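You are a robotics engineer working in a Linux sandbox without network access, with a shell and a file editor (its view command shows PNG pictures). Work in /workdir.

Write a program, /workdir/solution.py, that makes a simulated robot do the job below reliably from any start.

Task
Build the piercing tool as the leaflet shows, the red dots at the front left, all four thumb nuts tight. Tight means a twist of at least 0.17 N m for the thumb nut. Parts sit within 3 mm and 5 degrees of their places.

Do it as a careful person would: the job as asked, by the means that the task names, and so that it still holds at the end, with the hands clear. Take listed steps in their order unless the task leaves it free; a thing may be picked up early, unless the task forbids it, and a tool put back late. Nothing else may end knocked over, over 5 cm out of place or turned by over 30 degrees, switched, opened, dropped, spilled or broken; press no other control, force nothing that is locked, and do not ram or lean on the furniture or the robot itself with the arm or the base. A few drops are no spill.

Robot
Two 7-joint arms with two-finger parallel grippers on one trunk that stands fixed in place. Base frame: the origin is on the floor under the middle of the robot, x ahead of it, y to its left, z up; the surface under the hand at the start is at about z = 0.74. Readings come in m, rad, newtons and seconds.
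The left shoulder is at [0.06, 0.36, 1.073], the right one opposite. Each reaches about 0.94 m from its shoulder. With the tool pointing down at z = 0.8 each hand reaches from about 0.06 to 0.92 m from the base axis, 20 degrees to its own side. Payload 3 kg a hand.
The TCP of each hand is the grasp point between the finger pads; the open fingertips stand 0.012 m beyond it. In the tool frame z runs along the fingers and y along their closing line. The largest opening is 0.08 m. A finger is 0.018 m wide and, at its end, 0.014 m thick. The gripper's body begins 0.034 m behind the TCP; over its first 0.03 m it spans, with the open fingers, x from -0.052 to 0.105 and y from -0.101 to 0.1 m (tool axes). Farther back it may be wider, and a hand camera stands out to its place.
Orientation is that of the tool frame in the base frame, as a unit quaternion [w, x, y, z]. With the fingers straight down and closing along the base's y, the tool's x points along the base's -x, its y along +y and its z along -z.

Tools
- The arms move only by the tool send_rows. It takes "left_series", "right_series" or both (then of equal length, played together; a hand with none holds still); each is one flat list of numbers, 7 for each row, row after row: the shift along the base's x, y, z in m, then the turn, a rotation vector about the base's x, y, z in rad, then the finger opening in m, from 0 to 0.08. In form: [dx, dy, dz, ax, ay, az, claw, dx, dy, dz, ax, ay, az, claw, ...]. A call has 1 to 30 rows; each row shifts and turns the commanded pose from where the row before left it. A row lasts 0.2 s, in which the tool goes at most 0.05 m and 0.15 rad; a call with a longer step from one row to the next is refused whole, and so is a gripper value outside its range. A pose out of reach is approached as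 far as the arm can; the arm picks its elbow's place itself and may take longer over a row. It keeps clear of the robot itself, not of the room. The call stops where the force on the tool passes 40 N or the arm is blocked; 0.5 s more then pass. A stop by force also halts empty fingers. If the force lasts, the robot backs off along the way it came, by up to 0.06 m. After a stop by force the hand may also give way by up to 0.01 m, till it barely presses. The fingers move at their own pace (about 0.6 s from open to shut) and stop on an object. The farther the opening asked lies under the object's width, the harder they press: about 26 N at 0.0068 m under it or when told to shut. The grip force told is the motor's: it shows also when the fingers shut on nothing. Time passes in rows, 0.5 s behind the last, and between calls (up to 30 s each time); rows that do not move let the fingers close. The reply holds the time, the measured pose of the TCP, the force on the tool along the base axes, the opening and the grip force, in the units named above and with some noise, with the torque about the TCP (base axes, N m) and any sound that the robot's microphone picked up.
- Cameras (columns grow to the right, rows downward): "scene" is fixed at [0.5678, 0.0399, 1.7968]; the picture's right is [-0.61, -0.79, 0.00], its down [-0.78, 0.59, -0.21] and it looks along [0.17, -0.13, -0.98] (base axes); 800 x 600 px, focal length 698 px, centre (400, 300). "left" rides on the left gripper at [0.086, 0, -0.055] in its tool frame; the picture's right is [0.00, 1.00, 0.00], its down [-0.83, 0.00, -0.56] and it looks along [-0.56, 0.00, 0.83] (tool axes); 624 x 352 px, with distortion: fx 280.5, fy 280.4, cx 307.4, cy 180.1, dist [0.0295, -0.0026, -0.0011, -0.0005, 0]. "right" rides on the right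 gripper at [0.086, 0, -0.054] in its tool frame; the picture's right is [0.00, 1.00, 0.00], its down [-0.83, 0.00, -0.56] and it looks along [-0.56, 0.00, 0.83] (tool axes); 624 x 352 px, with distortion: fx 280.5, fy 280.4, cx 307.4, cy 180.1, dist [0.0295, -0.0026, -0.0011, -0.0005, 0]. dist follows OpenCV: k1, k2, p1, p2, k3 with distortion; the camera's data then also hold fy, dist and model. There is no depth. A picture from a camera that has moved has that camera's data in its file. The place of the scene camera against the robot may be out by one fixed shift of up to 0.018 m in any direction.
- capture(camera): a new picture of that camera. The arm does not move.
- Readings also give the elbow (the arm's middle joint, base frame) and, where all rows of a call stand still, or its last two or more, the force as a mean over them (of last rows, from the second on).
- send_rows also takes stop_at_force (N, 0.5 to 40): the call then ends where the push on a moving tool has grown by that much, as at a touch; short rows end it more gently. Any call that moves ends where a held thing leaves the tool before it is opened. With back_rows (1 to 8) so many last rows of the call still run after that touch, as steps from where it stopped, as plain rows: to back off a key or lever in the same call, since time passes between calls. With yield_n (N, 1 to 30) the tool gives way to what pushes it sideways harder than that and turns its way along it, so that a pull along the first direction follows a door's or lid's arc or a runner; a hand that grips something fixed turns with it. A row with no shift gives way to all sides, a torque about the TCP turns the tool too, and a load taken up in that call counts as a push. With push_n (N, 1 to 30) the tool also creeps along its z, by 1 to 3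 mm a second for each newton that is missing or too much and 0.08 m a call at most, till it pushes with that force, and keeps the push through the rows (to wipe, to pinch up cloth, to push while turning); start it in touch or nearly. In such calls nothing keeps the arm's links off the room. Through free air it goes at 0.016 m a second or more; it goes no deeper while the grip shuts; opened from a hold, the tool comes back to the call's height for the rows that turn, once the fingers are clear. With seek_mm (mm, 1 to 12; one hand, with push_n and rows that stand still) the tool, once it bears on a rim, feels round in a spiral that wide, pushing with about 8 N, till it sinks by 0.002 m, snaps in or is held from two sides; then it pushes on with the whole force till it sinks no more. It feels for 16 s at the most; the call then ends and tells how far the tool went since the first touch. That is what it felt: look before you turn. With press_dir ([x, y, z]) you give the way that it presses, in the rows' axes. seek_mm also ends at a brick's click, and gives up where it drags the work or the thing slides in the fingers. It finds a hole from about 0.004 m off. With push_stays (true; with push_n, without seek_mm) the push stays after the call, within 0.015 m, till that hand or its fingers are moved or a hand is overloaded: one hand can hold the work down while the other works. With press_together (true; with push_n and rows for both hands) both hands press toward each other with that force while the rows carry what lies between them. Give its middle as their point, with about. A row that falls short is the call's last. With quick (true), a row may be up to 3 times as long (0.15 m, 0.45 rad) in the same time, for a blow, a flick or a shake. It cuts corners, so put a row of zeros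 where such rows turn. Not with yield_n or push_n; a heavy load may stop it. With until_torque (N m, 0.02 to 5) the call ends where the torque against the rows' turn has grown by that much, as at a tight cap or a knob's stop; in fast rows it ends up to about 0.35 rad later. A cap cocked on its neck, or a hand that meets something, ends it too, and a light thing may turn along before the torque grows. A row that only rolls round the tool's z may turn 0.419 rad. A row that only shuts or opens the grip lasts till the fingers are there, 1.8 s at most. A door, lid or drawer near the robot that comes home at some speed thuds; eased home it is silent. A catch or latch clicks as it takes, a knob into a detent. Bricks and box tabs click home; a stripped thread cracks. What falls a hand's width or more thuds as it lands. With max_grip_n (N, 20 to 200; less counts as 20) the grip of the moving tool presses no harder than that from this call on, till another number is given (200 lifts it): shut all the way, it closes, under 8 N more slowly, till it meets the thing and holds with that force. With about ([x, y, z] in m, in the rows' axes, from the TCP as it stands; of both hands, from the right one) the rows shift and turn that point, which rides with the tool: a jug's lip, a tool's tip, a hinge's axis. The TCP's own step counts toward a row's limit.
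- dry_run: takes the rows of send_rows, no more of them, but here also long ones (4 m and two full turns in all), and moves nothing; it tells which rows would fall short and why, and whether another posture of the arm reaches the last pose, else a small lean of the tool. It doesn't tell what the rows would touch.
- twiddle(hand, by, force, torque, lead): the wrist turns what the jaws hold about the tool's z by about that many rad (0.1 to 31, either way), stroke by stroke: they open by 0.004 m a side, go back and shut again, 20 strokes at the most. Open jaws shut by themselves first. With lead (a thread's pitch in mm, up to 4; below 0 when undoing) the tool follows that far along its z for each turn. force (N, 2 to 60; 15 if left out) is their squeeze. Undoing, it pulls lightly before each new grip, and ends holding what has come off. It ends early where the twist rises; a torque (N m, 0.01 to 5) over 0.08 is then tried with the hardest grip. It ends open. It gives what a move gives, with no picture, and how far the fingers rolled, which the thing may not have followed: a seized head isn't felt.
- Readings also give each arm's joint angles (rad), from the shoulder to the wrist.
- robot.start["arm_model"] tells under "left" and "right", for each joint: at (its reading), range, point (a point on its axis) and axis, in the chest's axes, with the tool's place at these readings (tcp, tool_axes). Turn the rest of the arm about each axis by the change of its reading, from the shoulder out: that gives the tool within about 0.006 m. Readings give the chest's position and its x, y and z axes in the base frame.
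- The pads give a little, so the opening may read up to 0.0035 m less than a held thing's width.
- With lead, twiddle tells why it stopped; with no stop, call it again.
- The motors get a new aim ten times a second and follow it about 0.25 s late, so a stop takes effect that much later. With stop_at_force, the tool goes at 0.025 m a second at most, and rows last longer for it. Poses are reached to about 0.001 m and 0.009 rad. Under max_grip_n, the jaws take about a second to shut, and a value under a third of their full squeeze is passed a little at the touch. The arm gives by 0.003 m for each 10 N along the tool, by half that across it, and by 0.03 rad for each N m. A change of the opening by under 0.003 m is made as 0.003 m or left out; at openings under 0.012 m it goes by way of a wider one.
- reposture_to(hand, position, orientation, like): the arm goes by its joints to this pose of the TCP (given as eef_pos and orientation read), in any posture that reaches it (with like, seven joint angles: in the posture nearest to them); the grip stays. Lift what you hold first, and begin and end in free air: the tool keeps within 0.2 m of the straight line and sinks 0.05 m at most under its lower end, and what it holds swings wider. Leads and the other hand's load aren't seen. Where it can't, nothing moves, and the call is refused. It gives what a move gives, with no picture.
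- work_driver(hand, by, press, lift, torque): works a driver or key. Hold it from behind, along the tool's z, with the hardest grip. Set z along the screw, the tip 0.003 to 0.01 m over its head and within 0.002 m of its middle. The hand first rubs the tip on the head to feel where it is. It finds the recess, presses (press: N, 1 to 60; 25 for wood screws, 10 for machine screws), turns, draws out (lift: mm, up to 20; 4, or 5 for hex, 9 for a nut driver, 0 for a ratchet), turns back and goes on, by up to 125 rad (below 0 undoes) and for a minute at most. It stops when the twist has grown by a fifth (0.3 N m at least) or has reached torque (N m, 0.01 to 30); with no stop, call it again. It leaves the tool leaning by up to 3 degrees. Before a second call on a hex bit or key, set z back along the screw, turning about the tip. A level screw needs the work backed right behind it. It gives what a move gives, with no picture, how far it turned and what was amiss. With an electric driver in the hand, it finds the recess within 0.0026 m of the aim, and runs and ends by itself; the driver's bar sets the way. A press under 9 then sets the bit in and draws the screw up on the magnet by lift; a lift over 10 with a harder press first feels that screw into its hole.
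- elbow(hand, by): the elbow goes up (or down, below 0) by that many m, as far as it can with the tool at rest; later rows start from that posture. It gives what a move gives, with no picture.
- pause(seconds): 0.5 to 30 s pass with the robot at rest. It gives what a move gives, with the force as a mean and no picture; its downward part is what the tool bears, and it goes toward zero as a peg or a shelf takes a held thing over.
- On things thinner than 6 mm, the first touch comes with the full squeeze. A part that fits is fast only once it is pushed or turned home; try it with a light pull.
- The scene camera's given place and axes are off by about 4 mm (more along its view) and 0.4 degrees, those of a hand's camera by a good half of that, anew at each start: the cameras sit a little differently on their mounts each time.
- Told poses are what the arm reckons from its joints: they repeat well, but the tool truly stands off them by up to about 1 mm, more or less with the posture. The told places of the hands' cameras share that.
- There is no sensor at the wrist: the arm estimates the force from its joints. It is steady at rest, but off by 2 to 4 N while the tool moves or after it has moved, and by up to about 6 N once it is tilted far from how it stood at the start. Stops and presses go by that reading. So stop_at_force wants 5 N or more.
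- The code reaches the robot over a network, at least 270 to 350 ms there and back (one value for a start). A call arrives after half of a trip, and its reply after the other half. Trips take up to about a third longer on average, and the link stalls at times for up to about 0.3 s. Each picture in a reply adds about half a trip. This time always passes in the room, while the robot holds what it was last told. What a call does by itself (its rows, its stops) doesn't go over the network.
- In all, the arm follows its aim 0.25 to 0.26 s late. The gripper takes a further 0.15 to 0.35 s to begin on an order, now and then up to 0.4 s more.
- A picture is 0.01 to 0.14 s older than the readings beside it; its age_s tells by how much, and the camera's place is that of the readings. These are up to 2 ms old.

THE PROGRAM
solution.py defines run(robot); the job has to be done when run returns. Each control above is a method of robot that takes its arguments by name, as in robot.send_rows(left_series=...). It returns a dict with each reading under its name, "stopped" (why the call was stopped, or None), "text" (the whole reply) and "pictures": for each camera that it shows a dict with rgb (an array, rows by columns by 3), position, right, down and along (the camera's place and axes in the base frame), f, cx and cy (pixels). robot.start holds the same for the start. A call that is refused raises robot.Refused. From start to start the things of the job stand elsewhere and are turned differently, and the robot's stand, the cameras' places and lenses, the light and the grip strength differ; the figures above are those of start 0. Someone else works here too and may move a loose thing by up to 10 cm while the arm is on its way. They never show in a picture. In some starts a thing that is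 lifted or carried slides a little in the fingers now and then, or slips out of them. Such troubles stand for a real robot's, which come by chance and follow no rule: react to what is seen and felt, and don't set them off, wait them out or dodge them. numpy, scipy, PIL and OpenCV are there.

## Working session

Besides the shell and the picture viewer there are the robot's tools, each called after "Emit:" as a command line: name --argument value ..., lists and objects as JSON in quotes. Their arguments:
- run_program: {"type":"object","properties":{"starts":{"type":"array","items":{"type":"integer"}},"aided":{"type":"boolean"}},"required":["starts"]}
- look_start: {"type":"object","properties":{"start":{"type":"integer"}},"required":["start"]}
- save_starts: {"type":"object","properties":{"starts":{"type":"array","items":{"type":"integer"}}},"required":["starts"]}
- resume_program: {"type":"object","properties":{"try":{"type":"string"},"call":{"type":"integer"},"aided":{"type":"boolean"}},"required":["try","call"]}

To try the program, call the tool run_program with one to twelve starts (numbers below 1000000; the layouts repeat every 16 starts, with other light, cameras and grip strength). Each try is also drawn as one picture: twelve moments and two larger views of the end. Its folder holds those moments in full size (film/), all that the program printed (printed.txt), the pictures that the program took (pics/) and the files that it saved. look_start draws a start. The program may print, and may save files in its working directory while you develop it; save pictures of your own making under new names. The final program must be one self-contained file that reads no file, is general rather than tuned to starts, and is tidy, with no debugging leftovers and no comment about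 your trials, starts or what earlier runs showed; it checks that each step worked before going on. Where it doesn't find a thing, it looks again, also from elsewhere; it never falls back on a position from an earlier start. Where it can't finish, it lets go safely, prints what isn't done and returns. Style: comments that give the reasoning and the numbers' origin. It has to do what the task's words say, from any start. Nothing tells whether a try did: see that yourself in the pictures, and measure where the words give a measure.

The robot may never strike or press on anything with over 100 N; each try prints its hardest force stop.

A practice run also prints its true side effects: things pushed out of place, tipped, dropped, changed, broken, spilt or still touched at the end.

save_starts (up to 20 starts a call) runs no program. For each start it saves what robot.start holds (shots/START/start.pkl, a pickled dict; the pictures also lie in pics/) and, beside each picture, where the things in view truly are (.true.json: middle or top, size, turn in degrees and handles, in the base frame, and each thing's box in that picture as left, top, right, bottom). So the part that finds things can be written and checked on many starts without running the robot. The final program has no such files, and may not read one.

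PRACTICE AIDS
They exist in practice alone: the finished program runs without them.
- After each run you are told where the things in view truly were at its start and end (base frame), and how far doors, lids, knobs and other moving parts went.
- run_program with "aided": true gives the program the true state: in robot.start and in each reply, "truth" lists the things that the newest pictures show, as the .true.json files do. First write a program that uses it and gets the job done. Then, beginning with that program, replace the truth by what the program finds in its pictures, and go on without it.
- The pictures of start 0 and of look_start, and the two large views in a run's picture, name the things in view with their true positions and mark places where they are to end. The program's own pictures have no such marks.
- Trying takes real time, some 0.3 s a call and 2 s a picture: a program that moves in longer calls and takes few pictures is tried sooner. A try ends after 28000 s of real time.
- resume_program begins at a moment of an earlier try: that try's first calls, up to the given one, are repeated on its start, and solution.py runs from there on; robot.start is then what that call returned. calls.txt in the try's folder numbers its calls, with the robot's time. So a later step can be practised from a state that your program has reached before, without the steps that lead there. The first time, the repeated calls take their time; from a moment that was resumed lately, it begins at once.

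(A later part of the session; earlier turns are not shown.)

```bash
cd /workdir && ls && ls dev && wc -l src/*.py && cat src/00_head.py src/10_geometry.py src/20_shapes.py
```

```text
__pycache__
dev
pics
runs
shots
solution.py
src
src_bak1
src_bak2
src_bak3
start0
v
ak.py
base.py
bt.py
build.py
c1.py
c10.py
c2.py
c9.py
cal.npy
cal6.npy
cal9.npy
cov.py
cov2.py
d1.py
d2.py
d3.py
d4.py
dr.py
e1.py
e2.py
e3.py
ed.py
ev.sh
fits.pkl
g1.py
g2.py
g3.py
g4.py
g5.py
g7.py
g8.py
gr1.py
h1.pkl
h1.py
h2.py
index.pkl
ix.py
lay.py
lib.py
looks.py
mkstate.py
p1.py
p2.py
p3.py
p4.py
pf.py
pl.py
r1.py
s1.py
s2.py
s3.py
s4.py
s5.py
seen.py
show.py
showsurvey.py
sl.py
slips.py
st1.py
t_a.py
t_b.py
t_common.py
t_drop.py
t_dry.py
t_go.py
t_hand.py
t_ins.py
t_right.py
t_slip.py
t_state.py
t_state4.py
t_stress.py
t_survey.py
t_tq.py
tr.py
tru.py
tune.py
vis.py
z1.py
     9 src/00_head.py
    98 src/10_geometry.py
   279 src/20_shapes.py
   365 src/30_vision.py
   189 src/40_arm.py
   216 src/50_bench.py
   259 src/60_handling.py
   212 src/65_righting.py
   285 src/70_arranging.py
   332 src/80_assembling.py
  2244 total
"""Build the piercing tool from its parts, as the leaflet shows.

The hand cameras look the table over, and shape models laid into their pictures tell where each
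thing is. The bolster is drawn to where both hands reach it. Then each part is gripped, held over
its seat, seen once more together with the tool, and lowered by touch. After any setback the hand
puts down what it holds, the table is looked over anew, and the step is tried again.

Lengths are in mm and angles in rad; poses are 4 by 4 matrices in the base frame.
"""
import functools
import itertools
from typing import NamedTuple

import cv2
import numpy as np
from scipy.spatial.transform import Rotation

TABLE = 740.0  # height of the table top, as the task gives it
UP = np.array([0.0, 0.0, 1.0])
DEG = np.pi / 180


class Setback(Exception):
    """A step did not work out; the text says what was seen or felt."""


def first(option):
    """The key for ranking options, which are tuples that begin with their merit or cost."""
    return option[0]


# ---------------------------------------------------------------- geometry

ALL_ROUND = np.arange(0, 360, 10) * DEG


def turn(vector):
    return Rotation.from_rotvec(vector).as_matrix()


def turn_vector(matrix):
    return Rotation.from_matrix(matrix).as_rotvec()


def frame(origin=(0, 0, 0), axes=None):
    pose = np.eye(4)
    pose[:3, 3] = origin
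    if axes is not None:
        pose[:3, :3] = axes
    return pose


def flat(x, y, z=TABLE, yaw=0.0):
    """The pose of a thing that stands upright."""
    return frame((x, y, z), turn(UP * yaw))


def shifted(pose, by):
    return frame(pose[:3, 3] + by, pose[:3, :3])


def pivoted(pose, point, vector):
    """A pose turned about a point by a rotation vector."""
    return frame(point - turn(vector) @ point, turn(vector)) @ pose


def inverse(pose):
    return frame(-pose[:3, 3] @ pose[:3, :3], pose[:3, :3].T)


def carry(pose, points):
    """Points given in a frame, expressed in the frame's parent."""
    return np.asarray(points, float) @ pose[:3, :3].T + pose[:3, 3]


def norm(vectors):
    return np.linalg.norm(vectors, axis=-1)


def unit(vectors):
    return vectors / (norm(vectors)[..., None] + 1e-12)


def heading(vector):
    return np.arctan2(vector[1], vector[0])


def along(angle):
    return np.array([np.cos(angle), np.sin(angle), 0.0])


def wrapped(angle):
    return (angle + np.pi) % (2 * np.pi) - np.pi


def swing(start, end):
    """The rotation vector of the shortest turn from one unit vector to another."""
    axis = np.cross(start, end)
    return unit(axis) * np.arctan2(norm(axis), start @ end)


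def squared(pose, point, direction):
    """A pose turned about a point until the nearest of its axes lies along a direction."""
    axes = np.vstack([pose[:3, :3].T, -pose[:3, :3].T])
    return pivoted(pose, point, swing(axes[(axes @ direction).argmax()], direction))


# ---------------------------------------------------------------- shapes

def block(length, width, bottom, top, x=0.0, y=0.0, corner=0.0):
    """A solid: middle, half sizes and corner radius of an outline drawn up along z."""
    return (x, y, (bottom + top) / 2, length / 2, width / 2, (top - bottom) / 2, corner)


def rod(diameter, bottom, top, x=0.0):
    return block(diameter, diameter, bottom, top, x, corner=diameter / 2)


def outline(solid, z, spacing):
    """Points round a solid's outline at a height, with the outline's direction at each."""
    x, y, _, half_x, half_y, _, corner = solid
    points, tangents = [], []
    count = max(4, round(corner * np.pi / 2 / spacing)) if corner > 2 else 1
    for k, signs in enumerate([(1, 1), (-1, 1), (-1, -1), (1, -1)]):
        middle = np.array([x + signs[0] * (half_x - corner), y + signs[1] * (half_y - corner), z])
        for angle in (k + (np.arange(count) + 0.5) / count) * np.pi / 2:
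            points.append(middle + corner * along(angle))
            tangents.append(along(angle + np.pi / 2))
        out, ahead = along((k + 1) * np.pi / 2), along((k + 2) * np.pi / 2)
        length = 2 * ((half_y if k % 2 else half_x) - corner)
        steps = round(length / spacing)
        for step in range(steps):
            points.append(middle + corner * out + ahead * length * (step + 0.5) / steps)
            tangents.append(ahead)
    return np.array(points), np.array(tangents)


def hull_of(solid, grow=0.8):
    """Points whose convex hull covers a solid."""
    solid = np.array(solid) + grow * np.array([0, 0, 0, 1, 1, 1, 1])
    return np.vstack([outline(solid, solid[2] + end * solid[5], 20)[0] for end in (-1, 1)])


def distance_to(solids, points):
    """Each point's distance from the nearest of the solids; below 0 it is inside."""
    solids = np.asarray(solids)[:, None]
    beyond = np.abs(points - solids[..., :3]) - solids[..., 3:6]
    corner = solids[..., 6]
    x, y, z = beyond[..., 0] + corner, beyond[..., 1] + corner, beyond[..., 2]
    aside = np.hypot(x.clip(0), y.clip(0)) + np.maximum(x, y).clip(max=0) - corner
    return (np.hypot(aside.clip(0), z.clip(0)) + np.maximum(aside, z).clip(max=0)).min(0)


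def hidden_by(solids, points, eye, grow):
    """Which points have one of the solids, grown by so much, between them and the eye."""
    solids, points = np.asarray(solids).T[..., None], points.T.copy()[:, None]
    start, ray, half = points - solids[:3], eye[:, None, None] - points + 1e-9, solids[3:6] + grow
    near, far = (-np.sign(ray) * half - start) / ray, (np.sign(ray) * half - start) / ray
    enter, leave = near.max(0).clip(0), far.min(0).clip(max=1)
    # Within its bounding box a rod is hit only if the ray comes near enough to its axis.
    closest = -(start[:2] * ray[:2]).sum(0) / (ray[:2] ** 2).sum(0)
    passing = np.hypot(*start[:2] + closest.clip(enter, leave) * ray[:2])
    is_rod = solids[6] == solids[3]
    return ((enter < leave) & (~is_rod | (passing < half[0]))).any(0)


class Shape:
    """What a kind of thing is like, in its own frame: origin under its middle, x along it."""

    def __init__(self, name, colour, solids, holes=(), dot=None, tilts=(), bevel=0.5):
        """The first solid is the body, and the holes are rods. Dot is a red dot's place; tilts
        are the angles from upright, in degrees, at which it can come to rest after a fall; its
        broken edges show as far as bevel from the faces' planes."""
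        self.name, self.colour, self.dot, self.bevel = name, colour, dot, bevel
        self.tilts = np.array([0, *tilts]) * DEG
        self.solids, self.holes = np.array(solids), list(holes)
        self.round = self.solids[0, 6] == self.solids[0, 3]
        self.length, self.width = 2 * self.solids[0, 3:5]
        self.top = self.solids[0, 2] + self.solids[0, 5]
        self.height = (self.solids[:, 2] + self.solids[:, 5]).max()
        self.centre = UP * (self.height if self.round else self.top) / 2
        self.radius = np.hypot(max(self.length, self.width) / 2 + 10, self.height)
        self.decks = {z + half_height for _, _, z, half_length, _, half_height, _ in solids
                      if half_length > 20}  # the heights at which other things can lie on it
        self.rims = {shaded: self.rim_edges(shaded) for shaded in (-1, 1)}
        self.hulls = [hull_of(solid) for solid in solids]
        skin = [outline(s, z, 3.0)[0] for s in solids
                for z in np.linspace(s[2] - s[5], s[2] + s[5], int(s[5] / 2) + 2)]
        skin += [self.face(s, 4.0) for s in solids]
        self.skin = np.vstack(skin)
        face = self.face(solids[0], self.width / 8)
        self.paint = face[distance_to([solids[0]], face - UP * self.solids[0, 5]) < -1]
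        if self.holes:
            self.paint = self.paint[distance_to(self.holes, self.paint) > 0.8]
        self.core = self.solids[0, :3] + 0.65 * (self.hulls[0] - self.solids[0, :3])

    @staticmethod
    def face(solid, spacing):
        """A grid of points on a solid's top."""
        x, y = (np.arange(-(half // spacing), half // spacing + 1) * spacing for half in solid[3:5])
        grid = np.array([(a, b, solid[5]) for a in x for b in y]) + solid[:3]
        return grid[distance_to([solid], grid) < 1e-6]

    def rim_edges(self, shaded):
        """A row of edges holds a point, the edge's direction there and how far it is trusted.
        Rims at the shaded end, which faces the table, count less; so do flanks, which mirror."""
        rims = [(*outline(s, s[2] + end * (s[5] - self.bevel), 2.5), 0.3 if end == shaded else 1)
                for s in self.solids for end in (-1, 1)]
        rims += [(*outline(s, s[2] + end * s[5], 2.0), 1) for s in self.holes for end in (-1, 1)]
        return np.vstack([np.column_stack([points, tangents, np.full(len(points), trust)])
                          for points, tangents, trust in rims])

    def laid(self, axes, base):
        """Its pose with given axes on a level base, with its middle over the origin."""
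        return frame((*-axes[:2] @ self.centre, base - (self.skin @ axes[2]).min()), axes)

    def resting(self, tilt, base=TABLE):
        """A round thing tilts towards x, and a plate rolls over its long edge."""
        return self.laid(turn((0, tilt, 0) if self.round else (tilt, 0, 0)), base)

    def joined(self, other, x, z):
        """This shape with another one built in."""
        shift = np.array([x, 0, z, 0, 0, 0, 0])
        return Shape(self.name, self.colour, [*self.solids, *other.solids + shift],
                     self.holes + [hole + shift for hole in other.holes])

    def edges(self, eye):
        """The edges that show from an eye, which is given in the shape's frame."""
        edges = [self.rims[-1 if self.round or eye[2] > 0 else 1]]
        for x, y, z, radius, _, half_height, corner in self.solids:
            towards = eye[:2] - (x, y)
            if corner == radius and norm(towards) > 2 * radius and half_height > 2:
                for side in (-1, 1):
                    angle = heading(towards) + side * np.arccos(radius / norm(towards))
                    foot = (x, y, z) + radius * along(angle)
                    edges += [[*foot + height * UP, *UP, 0.5]
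                              for height in np.arange(1.5 - half_height, half_height - 1, 2.0)]
        edges = np.vstack(edges)
        return edges[~hidden_by(self.solids, edges[:, :3], eye, -0.1 - self.bevel)]


# The parts' sizes were measured in calibrated close-ups. +x is the tool's right end, and -y
# its front. Studs stand at +-52, pillars at +-98, the three stations at -26, -2 and 25.
STUDS, PILLARS, STATIONS = (-52, 52), (-98, 98), (-26, -2, 25)
SIZES = ("small", "medium", "large")
ROLLS = (90, -90, 180)


def plate(name, colour, length, width, thickness, bores, solids=(), holes=(), tilts=ROLLS):
    holes = [rod(bore, 0, thickness, x) for x, bore in zip(STATIONS, bores)] + list(holes)
    return Shape(name, colour, [block(length, width, 0, thickness, corner=3), *solids], holes,
                 dot=(-38, 7.5 - width / 2, thickness), tilts=tilts)


BOLSTER = Shape("bolster", "blue", [
    block(236, 84, 0, 25, corner=8), rod(16, 25, 111, PILLARS[0]), rod(19, 25, 111, PILLARS[1]),
    *[rod(10, 25, 60, x) for x in STUDS], *[rod(7.5, 60, 69, x) for x in STUDS]])
DIE_PLATE = plate("die plate", "steel", 126, 44, 14, (13.7, 16.3, 19.3),
                  holes=[rod(10.4, 0, 14, x) for x in STUDS])
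STRIPPER = plate("stripper plate", "brass", 126, 40, 10, (6, 8.5, 11),
                 holes=[rod(10.4, 0, 10, x) for x in STUDS])
HOLDER = plate("punch holder", "blue", 232, 44, 14, (8.5, 10.5, 12.5),
               solids=[*[rod(28, 14, 20, x) for x in PILLARS], *[rod(10, 14, 32, x) for x in STUDS],
                       *[rod(7.5, 32, 42, x) for x in STUDS]],
               holes=[rod(16.5, 0, 20, PILLARS[0]), rod(19.3, 0, 20, PILLARS[1])],
               tilts=(90, -90, 124, -124))
BACKING = Shape("backing plate", "black",
                [block(126, 40, 11, 19, corner=3),
                 *[block(24, 40, 0, 11, x, corner=3) for x in (-51, 51)]],
                [rod(10.2, 0, 19, x) for x in STUDS], tilts=ROLLS)
BUTTONS = [Shape(f"{size} die button", "black", [rod(outer, 1.2, 22), rod(outer - 1.4, 0, 1.2)],
                 [rod(bore, 0, 22)], tilts=[90, 180], bevel=0)
           for size, outer, bore in zip(SIZES, (13, 15.6, 18.6), (5, 7.5, 10))]
PUNCHES = [Shape(f"{size} punch", "steel",
                 [rod(shank + 6, 44, 55), rod(shank, 19, 44), rod(tip, 0, 19)], tilts=[84])
           for size, shank, tip in zip(SIZES, (8, 10, 12), (4.5, 7, 9.5))]
SPACER = Shape("spacer", "steel", [rod(18.5, 0, 12)], [rod(10.6, 0, 12)], tilts=[90])
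NUT = Shape("thumb nut", "brass", [rod(25, 5, 15), rod(16, 0, 5)], [rod(8, 0, 15)],
            tilts=[50, 90, 180])
SPRING = Shape("die spring", "brass", [rod(29.6, 0, 61)], [rod(20, 0, 61)], tilts=[90])
STAND = Shape("punch stand", "wood", [block(170, 50, 0, 36)])
STAND_FLOOR = TABLE + 6  # where the punches' tips rest in it

# All that lies round the bolster, in kinds that look alike; large things first, as they hide most.
KINDS = [[HOLDER], [STAND], [STRIPPER], [DIE_PLATE], [BACKING], [SPRING] * 2, [NUT] * 4, BUTTONS,
         [SPACER] * 2, PUNCHES]


class Part:
    """One thing on the table, and where it was last seen."""

    def __init__(self, shape, pose=None):
        self.shape, self.pose = shape, pose

    @property
    def name(self):
        return self.shape.name

    @property
    def middle(self):
        return carry(self.pose, self.shape.centre)

    @property
    def skin(self):
        return carry(self.pose, self.shape.skin)

    @property
    def tilt(self):
        return np.arccos(self.pose[2, 2].clip(-1, 1))

    @property
    def tumbled(self):
        return self.tilt > (20 if self.shape.round else 2) * DEG

    @property
    def upturned(self):
        return self.tilt > 135 * DEG

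    @property
    def on_end(self):
        return not self.shape.round and abs(self.pose[2, 0]) > 0.7

    @property
    def crown(self):
        """The middle of what is uppermost, where a finger can press on it."""
        if self.shape.round:
            return self.skin[self.skin[:, 2] > self.skin[:, 2].max() - 0.3].mean(0)
        up, body = self.pose[2, :3], self.shape.solids[0]
        return carry(self.pose, body[:3] + body[3:6] * np.sign(up) * (abs(up) == abs(up).max()))

    @property
    def bed(self):
        """A level frame under its middle, with x along a lying plate, or else towards the top."""
        lengthwise = self.pose[:3, 2 if self.shape.round or self.on_end else 0]
        return flat(*self.middle[:2], self.skin[:, 2].min(), heading(lengthwise))

    def settle(self, tilt, base):
        """Take it to have come to rest on a level base, in the resting pose nearest to a tilt."""
        if self.shape.round:
            tilt = min(self.shape.tilts, key=lambda resting: abs(resting - tilt))
            self.pose = self.bed @ self.shape.resting(tilt, 0)
        else:
            self.pose = squared(self.pose, self.middle, UP)
        self.pose = shifted(self.pose, UP * (base - self.bed[2, 3]))

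    def span(self, tool):
        """Its size along a tool's closing line, once the pads have squared it."""
        sizes = 2 * (self.shape.solids[0, 3:6])
        if self.shape.round:
            sizes[2] = self.shape.height
        return sizes[abs(tool[:3, 1] @ self.pose[:3, :3]).argmax()]

    def breadth(self, tool):
        """The room that it needs between the fingers, which is more for a plate that leans."""
        lean = 0 if self.shape.round else abs(self.pose[2, 1:3]).min()
        return self.span(tool) + self.shape.width * lean

    def gap_to(self, points):
        return distance_to(self.shape.solids, carry(inverse(self.pose), points)).min()

    def overlaps(self, other):
        """The stand never does, since the punches stand in it."""
        return self.shape is not STAND and (
            self.gap_to(other.skin) < -2.5 or self.gap_to([other.middle]) < 1)


def finger_solids(opening):
    """The fingers in the tool frame: pads 18 by 14 mm, on links that splay towards the palm.

    For a pair of openings, the solids fill all that the fingers sweep in between.
    """
    inner, outer = np.min(opening) / 2, np.max(opening) / 2
    steps = [(18, 14, -6, 12, 0), (20, 18, -15, -6, 1), (21, 23, -34, -15, 3)]
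    return [block(length, width + outer - inner, back, front,
                  y=side * (gap + (inner + outer + width) / 2))
            for length, width, back, front, gap in steps for side in (-1, 1)]


# The rest of the hand in the tool frame, as it shows in the other hand's camera: palm,
# connector, camera, the camera's stalk, the wrist and the handle on it.
HAND_BODY = [block(42, 208, -115, -34, corner=12), block(32, 36, -82, -45, x=-36),
             block(35, 26, -82, -49, x=93.5), block(60, 26, -100, -68, x=50),
             rod(92, -260, -110), block(70, 100, -150, -108, y=50, corner=12)]
HAND_CORNERS = np.vstack([hull_of(solid, grow=0) for solid in HAND_BODY])
```

```bash
cd /workdir && cat src/30_vision.py
```

```text
# ---------------------------------------------------------------- pictures

class Mount:
    """How a hand camera truly sits, relative to its told place and axes."""

    # The task puts the error at some 2 to 3 mm and a quarter of a degree.
    SPREAD = np.array([3, 3, 3, 0.006, 0.006, 0.006])

    def __init__(self):
        self.error = np.zeros(6)


# Colours as logs of red over green, of blue over green and of brightness, each less the table's
# in the same picture, which takes out light and colour cast. Ranges as measured on the parts.
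COLOURS = {
    "blue": ((-0.60, 0.22, -9), (-0.08, 0.70, 9)),
    "brass": ((0.05, -1.20, -9), (0.45, -0.36, 9)),
    "wood": ((0.22, -0.38, -9), (0.45, -0.15, 9)),
    "steel": ((0.045, -0.06, -0.7), (0.16, 0.12, 9)),
    "black": ((0.02, -0.02, -9), (0.18, 0.16, -0.3)),
    "red": ((0.45, -0.80, -9), (9, 0.60, 9)),
}
# The stretch of the table between its front edge and the leaflet, as far as the arms reach.
AREA_LOW, AREA_HIGH = np.array([540.0, -680.0]), np.array([1000.0, 440.0])


def area_grid(step, z):
    x, y = np.meshgrid(*map(np.arange, AREA_LOW, AREA_HIGH, (step, step)), indexing="ij")
    return np.stack([x, y, np.full(x.shape, z)], -1)


def floor_plan(parts):
    """A function that tells how far points lie from the nearest of the parts, seen from above."""
    free = np.ones(np.flip(AREA_HIGH - AREA_LOW).astype(int), np.uint8)
    for part in parts:
        corners = carry(part.pose, np.vstack(part.shape.hulls))[:, :2] - AREA_LOW
        cv2.fillConvexPoly(free, cv2.convexHull(corners.round().astype(np.int32)), 0)
    distances = cv2.distanceTransform(free, cv2.DIST_L2, 5)

    def distance(points):
        at = (points[..., :2] - AREA_LOW).astype(int).clip(0, np.flip(free.shape) - 1)
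        return distances[at[..., 1], at[..., 0]]
    return distance


class View:
    """A picture with all that is needed to lay shapes into it."""

    def __init__(self, picture, mount, tool, opening):
        axes = np.column_stack([picture["right"], picture["down"], picture["along"]])
        self.told = frame(1000 * np.asarray(picture["position"]), turn(turn_vector(axes)))
        self.focal = np.array([picture["f"], picture.get("fy", picture["f"])])
        self.centre = np.array([picture["cx"], picture["cy"]])
        self.distortion = picture.get("dist", np.zeros(5))
        self.mount, self.tool = mount, tool
        self.fingers = [carry(tool, hull_of(solid)) for solid in finger_solids(opening)]
        self.image = cv2.GaussianBlur(picture["rgb"].astype(np.float32) / 255, (0, 0), 0.6)
        self.tints = None

    @property
    def pose(self):
        return self.told @ frame(self.mount.error[:3], turn(self.mount.error[3:]))

    def project(self, points):
        local = carry(inverse(self.pose), points)
        depth = local[..., 2].clip(1e-3)
        x, y = (local[..., 0] / depth).clip(-2, 2), (local[..., 1] / depth).clip(-2, 2)
        k1, k2, p1, p2, k3 = self.distortion
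        square = x * x + y * y
        gain = 1 + square * (k1 + square * (k2 + square * k3))
        bent = np.stack([x * gain + 2 * p1 * x * y + p2 * (square + 2 * x * x),
                         y * gain + 2 * p2 * x * y + p1 * (square + 2 * y * y)], -1)
        return bent * self.focal + self.centre

    def shows(self, points, others=(), blots=()):
        """Which points are in the picture, and behind neither a finger nor one of the others.

        Blots are parts whose whole image is left out, whatever lies before or behind.
        """
        clear = np.zeros(self.image.shape[:2], np.uint8)
        clear[3:-3, 3:-3] = 1
        for hull in self.fingers + [carry(p.pose, hull) for p in blots for hull in p.shape.hulls]:
            hull = hull[carry(inverse(self.pose), hull)[:, 2] > 10]
            if len(hull):
                pixels = self.project(hull).round().astype(np.int32)
                cv2.fillConvexPoly(clear, cv2.convexHull(pixels), 0)
        pixels = self.project(points).round().astype(int).clip(0, np.flip(clear.shape) - 1)
        shown, eye = clear[pixels[..., 1], pixels[..., 0]] > 0, self.pose[:3, 3]
        if others and shown.any():
            middle = points[shown].mean(0)
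            ray, spread = unit(middle - eye), norm(points[shown] - middle).max()
            for other in others:
                if norm(np.cross(other.middle - eye, ray)) < other.shape.radius + spread:
                    local = inverse(other.pose)
                    shown[shown] = ~hidden_by(other.shape.solids, carry(local, points[shown]),
                                              carry(local, eye), 0.8)
        return shown

    @staticmethod
    def sample(image, pixels):
        pixels = np.atleast_3d(pixels.T).T.astype(np.float32)
        return cv2.remap(image, pixels[..., 0], pixels[..., 1], cv2.INTER_LINEAR)

    def brightness(self, points):
        return self.sample(self.image, self.project(points)).mean(-1)

    def has_colour(self, colour, points):
        if self.tints is None:
            red, green, blue = cv2.split(np.log(cv2.GaussianBlur(self.image, (0, 0), 0.7) + 0.02))
            tints = cv2.merge([red - green, blue - green, green])
            grid = area_grid(6, TABLE)
            table = self.sample(tints, self.project(grid))[self.shows(grid)]
            # Shadows outnumber highlights, so the lit table lies above the median brightness.
            self.tints = tints - np.float32([*np.median(table[:, :2], 0),
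                                             np.percentile(table[:, 2], 70)])
        low, high = COLOURS[colour]
        tints = self.sample(self.tints, self.project(points)).reshape(points.shape)
        return ((tints > low) & (tints < high)).all(-1)

    def match(self, part, others, reach):
        """Look across each visible edge of a part, up to reach pixels off, for the picture's edge.

        Returns the points, their trust, the unit normals in the picture, and the offsets in
        pixels and the contrasts of what was found along these.
        """
        edges = part.shape.edges(carry(inverse(part.pose), self.pose[:3, 3]))
        points = carry(part.pose, edges[:, :3])
        shown = self.shows(points, [other for other in others if other is not part])
        points, edges = points[shown], edges[shown]
        tangents, trust = edges[:, 3:6] @ part.pose[:3, :3].T, edges[:, 6]
        if not len(points):
            return points, trust, np.zeros((0, 2)), np.zeros(0), np.zeros(0)
        pixels = self.project(points)
        ahead = unit(self.project(points + 0.1 * tangents) - pixels)
        normals = ahead[:, ::-1] * (1, -1)
        offsets = np.arange(-reach - 1, reach + 1.01, 0.5)
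        line = pixels[:, None] + normals[:, None] * offsets[:, None]
        before, on, after = (self.sample(self.image, line + k * ahead[:, None]) for k in (-1, 0, 1))
        profile = (before + on + after) / 3
        across = norm(profile[:, 2:] - profile[:, :-2])
        # What changes along the edge as well is grain, wear or some other edge that crosses it.
        strength = across - 0.5 * norm(after - before)[:, 1:-1] / 2
        peaks = (across[:, 1:-1] >= across[:, :-2]) & (across[:, 1:-1] > across[:, 2:])
        nearness = np.exp(-0.5 * (offsets[2:-2] / (0.6 * reach)) ** 2)
        best = np.argmax(peaks * strength[:, 1:-1] * nearness, 1)
        rows = np.arange(len(points))
        low, top, high = (across[rows, best + k] for k in range(3))
        fine = 0.25 * (low - high) / np.minimum(low - 2 * top + high, -1e-9)
        contrasts = peaks[rows, best] * strength[rows, best + 1]
        return points, trust, normals, offsets[best + 2] + fine.clip(-0.25, 0.25), contrasts


GRAIN = 0.012  # contrast from one pixel to the next that a picture's grain seldom passes
# How far a fit may take a part from where it is expected: shifts in mm, then turns in rad.
ON_TABLE = np.array([20, 20, 1e-3, 1e-5, 1e-5, 0.3])
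ASKEW = np.array([20, 20, 10, 0.2, 0.2, 0.3])


def fit(parts, views, others=(), spread=ON_TABLE, axes=np.eye(3), mounts=(),
        reaches=(5, 3, 2, 1.5)):
    """Move the parts, and the cameras' mounts if given, until their edges lie on the pictures'.

    Gauss-Newton with Cauchy weights; each round looks for the edges anew and less far off.
    The spread holds along the given axes.
    """
    unknowns = list(parts) + list(mounts)
    spreads = np.concatenate([spread] * len(parts) + [Mount.SPREAD] * len(mounts))
    gone = np.concatenate([np.zeros(6 * len(parts))] + [mount.error for mount in mounts])
    scene = list(dict.fromkeys([*parts, *others]))
    for reach in reaches:
        slopes, misses, weights = [], [], []
        for view, part in itertools.product(views, parts):
            points, trust, normals, offsets, contrasts = view.match(part, scene, reach)
            camera = view.pose
            local = carry(inverse(camera), points)
            pull = np.column_stack([normals, -(normals * local[:, :2]).sum(1) / local[:, 2]])
            pull *= view.focal[0] / local[:, 2:]  # pixels for each mm that the point moves
            slope = np.zeros((len(points), len(unknowns), 6))
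            if view.mount in mounts:
                slope[:, unknowns.index(view.mount)] = -np.hstack([pull, np.cross(local, pull)])
            pull = pull @ camera[:3, :3].T
            slope[:, unknowns.index(part)] = np.hstack(
                [pull @ axes, np.cross(points - part.middle, pull) @ axes])
            slopes.append(slope.reshape(len(points), len(gone)))
            misses.append(offsets)
            weights.append(trust * (contrasts / GRAIN / 3 - 0.2).clip(0, 1))
        slope, miss, weight = np.vstack(slopes) * spreads, np.hstack(misses), np.hstack(weights)
        step = np.zeros(len(gone))
        for scale in np.geomspace(reach / 2, reach / 4, 6):
            weighted = slope.T * weight / (1 + ((miss - slope @ step) / scale) ** 2)
            step = np.linalg.solve(weighted @ slope + np.eye(len(gone)),
                                   weighted @ miss - gone / spreads)
        step *= spreads
        gone += step
        for unknown, change in zip(unknowns, step.reshape(-1, 6)):
            if unknown in mounts:
                unknown.error = unknown.error + change
            else:
                turned = pivoted(unknown.pose, unknown.middle, axes @ change[3:])
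                unknown.pose = shifted(turned, axes @ change[:3])


def support(part, views, others=()):
    """The shares of a part's edges and of its colour that the pictures bear out."""
    others = [other for other in others if other is not part]
    borne, edges, paint = 0, 0, []
    for view in views:
        _, trust, _, offsets, contrasts = view.match(part, others, 2)
        borne += trust @ ((contrasts > GRAIN) & (np.abs(offsets) < 0.8))
        edges += trust.sum()
        # The top face has the truest colour, where the camera looks well onto it.
        towards = unit(carry(inverse(part.pose), view.pose[:3, 3]) - UP * part.shape.top)
        points = carry(part.pose, part.shape.paint if towards[2] > 0.4 else part.shape.core)
        paint.extend(view.has_colour(part.shape.colour, points)[view.shows(points, others)])
    return borne / (edges + 3), sum(paint) / (len(paint) + 2)


def proposals(shape, rest, views, known, ground=None):
    """Places, best first, where the views agree on a shape's colour in a level cut through it.

    Rest is its pose over the origin; ground is a known part that it may lie on.
    """
    step, upright = 1.5 if shape.round else 3.0, rest[2, 2] > 0.99
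    middle = shape.centre if shape.round else shape.solids[0, :3]
    level = carry(rest, UP * (shape.top - 0.6) if upright else middle)[2]
    grid = area_grid(step, level)
    shown = [view.shows(grid, blots=[part for part in known if part is not ground])
             for view in views]
    votes = sum(seen & view.has_colour(shape.colour, grid) for view, seen in zip(views, shown))
    evidence = votes / (sum(shown) + 0.3)

    span = np.arange(-shape.radius, shape.radius, 1.0)
    cut = np.array(list(itertools.product(span, span, [level])))
    local = carry(inverse(rest), cut)
    depth = distance_to(shape.solids[:len(shape.solids) if shape.round else 1], local)
    solid = distance_to(shape.holes, local) > 0.8 if upright and shape.holes else True
    inside, around = (cut[chosen][::max(1, chosen.sum() // 60) | 1, :2]
                      for chosen in ((depth < -0.5) & solid, abs(depth - 4) < 0.5))
    blur = int(shape.width / step) | 1
    cells = np.argwhere(cv2.blur(evidence, (blur, blur)) > 0.15)
    if ground:
        cells = cells[floor_plan([ground])(AREA_LOW + step * cells) < 2]
    yaws = np.arange(-180, 0, 3) if not shape.round else [0] if upright else np.arange(0, 360, 10)
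    scored = []
    for yaw in np.array(yaws) * DEG:
        def mean(points):
            at = cells[:, None] + (points @ turn(UP * yaw)[:2, :2].T / step).round().astype(int)
            at = at.clip(0, np.array(evidence.shape) - 1)
            return evidence[at[..., 0], at[..., 1]].mean(1)
        scored.append(np.column_stack([mean(inside) - 0.7 * mean(around), cells,
                                       np.full(len(cells), yaw)]))
    scored = np.vstack(scored)
    while len(scored) and scored[:, 0].max() > 0.15:
        best = scored[scored[:, 0].argmax()]
        yield flat(*(AREA_LOW + step * best[1:3]), 0, best[3])
        scored = scored[step * norm(scored[:, 1:3] - best[1:3]) > 0.8 * shape.width]


def dot_shows(part, views):
    """Whether a plate's red dot, if it has one, shows where its pose puts it."""
    if not part.shape.dot:
        return True
    dot = carry(part.pose, [part.shape.dot])
    votes = [view.has_colour("red", dot)[0] for view in views
             if view.shows(dot)[0] and unit(view.pose[:3, 3] - dot[0]) @ part.pose[:3, 2] > 0.2]
    return sum(votes) > 0.25 * len(votes)


def chamfer_is_up(button, views, others):
    """Whether a standing die button is upside down. The chamfer that belongs below makes that
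    end's outline fall 0.65 mm short of the full radius, as measured from the bore's middle."""
    radius, bore = button.shape.width / 2, button.shape.holes[0][3]
    steps, ring = np.arange(-2.4, 2.4, 0.1), np.array([along(angle) for angle in ALL_ROUND])
    middles = button.middle + [[(x, y, button.shape.height / 2)] for x in steps for y in steps]
    shortfalls, contrasts = [], []
    for view in views:
        outside, inside = (view.brightness(middles + (bore + by) * ring) for by in (0.6, -0.6))
        middle = middles[np.log((outside + 0.02) / (inside + 0.02)).mean(1).argmax(), 0]
        # Only the far rim stands out against the table. Pairs to both sides cancel a shift.
        away = heading(middle - view.pose[:3, 3])
        rays = np.array([along(away + side * angle * DEG)
                         for angle in range(30, 76, 5) for side in (-1, 1)])
        profile = view.brightness(middle + (radius + steps)[:, None, None] * rays)
        rise = (profile[8:] - profile[:-8]) * view.shows(middle + radius * rays, others)
        shortfalls.extend(-steps[rise.argmax(0) + 4].reshape(-1, 2).mean(1))
        contrasts.extend(rise.max(0).reshape(-1, 2).min(1).clip(1e-4))
    return np.average(shortfalls, weights=np.power(contrasts, 3)) > 0.3


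def trial_fits(shape, poses, views, known, far=(), spread=ON_TABLE):
    """(share of edges, share of colour, part) for a fit from each pose, best first."""
    trials = [Part(shape, pose) for pose in poses]
    views = [view for view in views if view.shows(trials[0].skin[::5]).any()] or views
    for trial in trials:
        fit([trial], views, known, spread, reaches=(*far, 7, 5, 3, 2, 1.5))
    return sorted(((*support(trial, views, known), trial) for trial in trials),
                  key=first, reverse=True)


def plate_fits(shape, place, rests, views, known, *leeway):
    """Colour tells a plate's place only roughly: first find its sides, then its ends."""
    sides = [place @ flat(0, y, 0) @ rest for y in (0, -8, 8) for rest in rests]
    pose = trial_fits(shape, sides, views, known, *leeway)[0][2].pose
    return [trial_fits(shape, [pose @ flat(x, 0, 0, spin) for x in range(-21, 22, 7)],
                       views, known, *leeway)[0] for spin in ((0, np.pi) if shape.dot else (0,))]


def leaning_fits(shape, place, rest, views, known):
    """Fits for a plate that leans on something. The five best views do for the rough work."""
    level = Part(shape, place @ rest)
    best = sorted(views, key=lambda view: (norm(view.pose[:3, 3] - level.middle)
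                                           / (view.shows(level.skin, known).sum() + 1)))[:5]
    rests = [shape.laid(turn((roll * DEG, pitch * DEG, 0)) @ rest[:3, :3], level.bed[2, 3])
             for roll, pitch in [(0, 5), (0, -5), (0, 14), (0, -14), (20, 0), (-20, 0)]]
    rough = plate_fits(shape, place, rests, best, known, (14, 10), ASKEW)
    fits = trial_fits(shape, [trial.pose for _, _, trial in rough], views, known, spread=ASKEW)
    # So free a fit has to be clearly better than a level one.
    return [(edges - 0.05, paint, trial) for edges, paint, trial in fits]


def sightings(wanted, views, known, tilt, base, ground):
    """(score, part) for whatever looks like one of the wanted parts at that tilt and height."""
    shapes = list(dict.fromkeys(part.shape for part in wanted))
    typical = shapes[len(shapes) // 2]
    lying = typical.round and np.sin(tilt) > 0.1
    places = proposals(typical, typical.resting(tilt, base), views, known, ground)
    for place, shape in itertools.product(
            itertools.islice(places, len(wanted) + (3 if typical.round else 1)), shapes):
        rest = shape.resting(tilt, base)
        if shape.round:
            fits = trial_fits(shape, [place @ flat(0, 0, 0, spin) @ rest
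                                      for spin in (ALL_ROUND[::6] if lying else [0])], views, known)
        else:
            fits = plate_fits(shape, place, [rest], views, known)
            if wanted[0].pose is not None and shape is not STAND:
                fits += leaning_fits(shape, place, rest, views, known)
        for edges, paint, trial in fits:
            # A lying part shows mostly its flanks, whose edges are faint.
            if (edges > (0.33 if lying else 0.45) and paint > 0.3 and trial.middle[0] > AREA_LOW[0]
                    and not any(part.overlaps(trial) for part in known)):
                if dot_shows(trial, views):
                    yield edges, trial
                elif trial.tumbled:
                    yield edges - 0.15, trial


def search(wanted, views, known, rests, is_clutter):
    """Give the wanted parts, which all look alike but for their size, the best places seen.

    Each of the rests is a tilt, a height and the known part that offers this height, if any.
    """
    found = []
    for edges, trial in (one for rest in rests for one in sightings(wanted, views, known, *rest)):
        found.append((edges, trial))
        if edges > 0.7 and not (trial.shape.round or trial.tumbled):
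            break  # a plate in a wrong pose does not get so far
    placed = []
    for edges, trial in sorted(found, key=first, reverse=True):
        free = [part for part in wanted if part.shape is trial.shape and part not in placed]
        if free and not (any(part.overlaps(trial) for part in placed) or is_clutter(trial, edges)):
            free[0].pose = trial.pose
            placed.append(free[0])
    return placed
```

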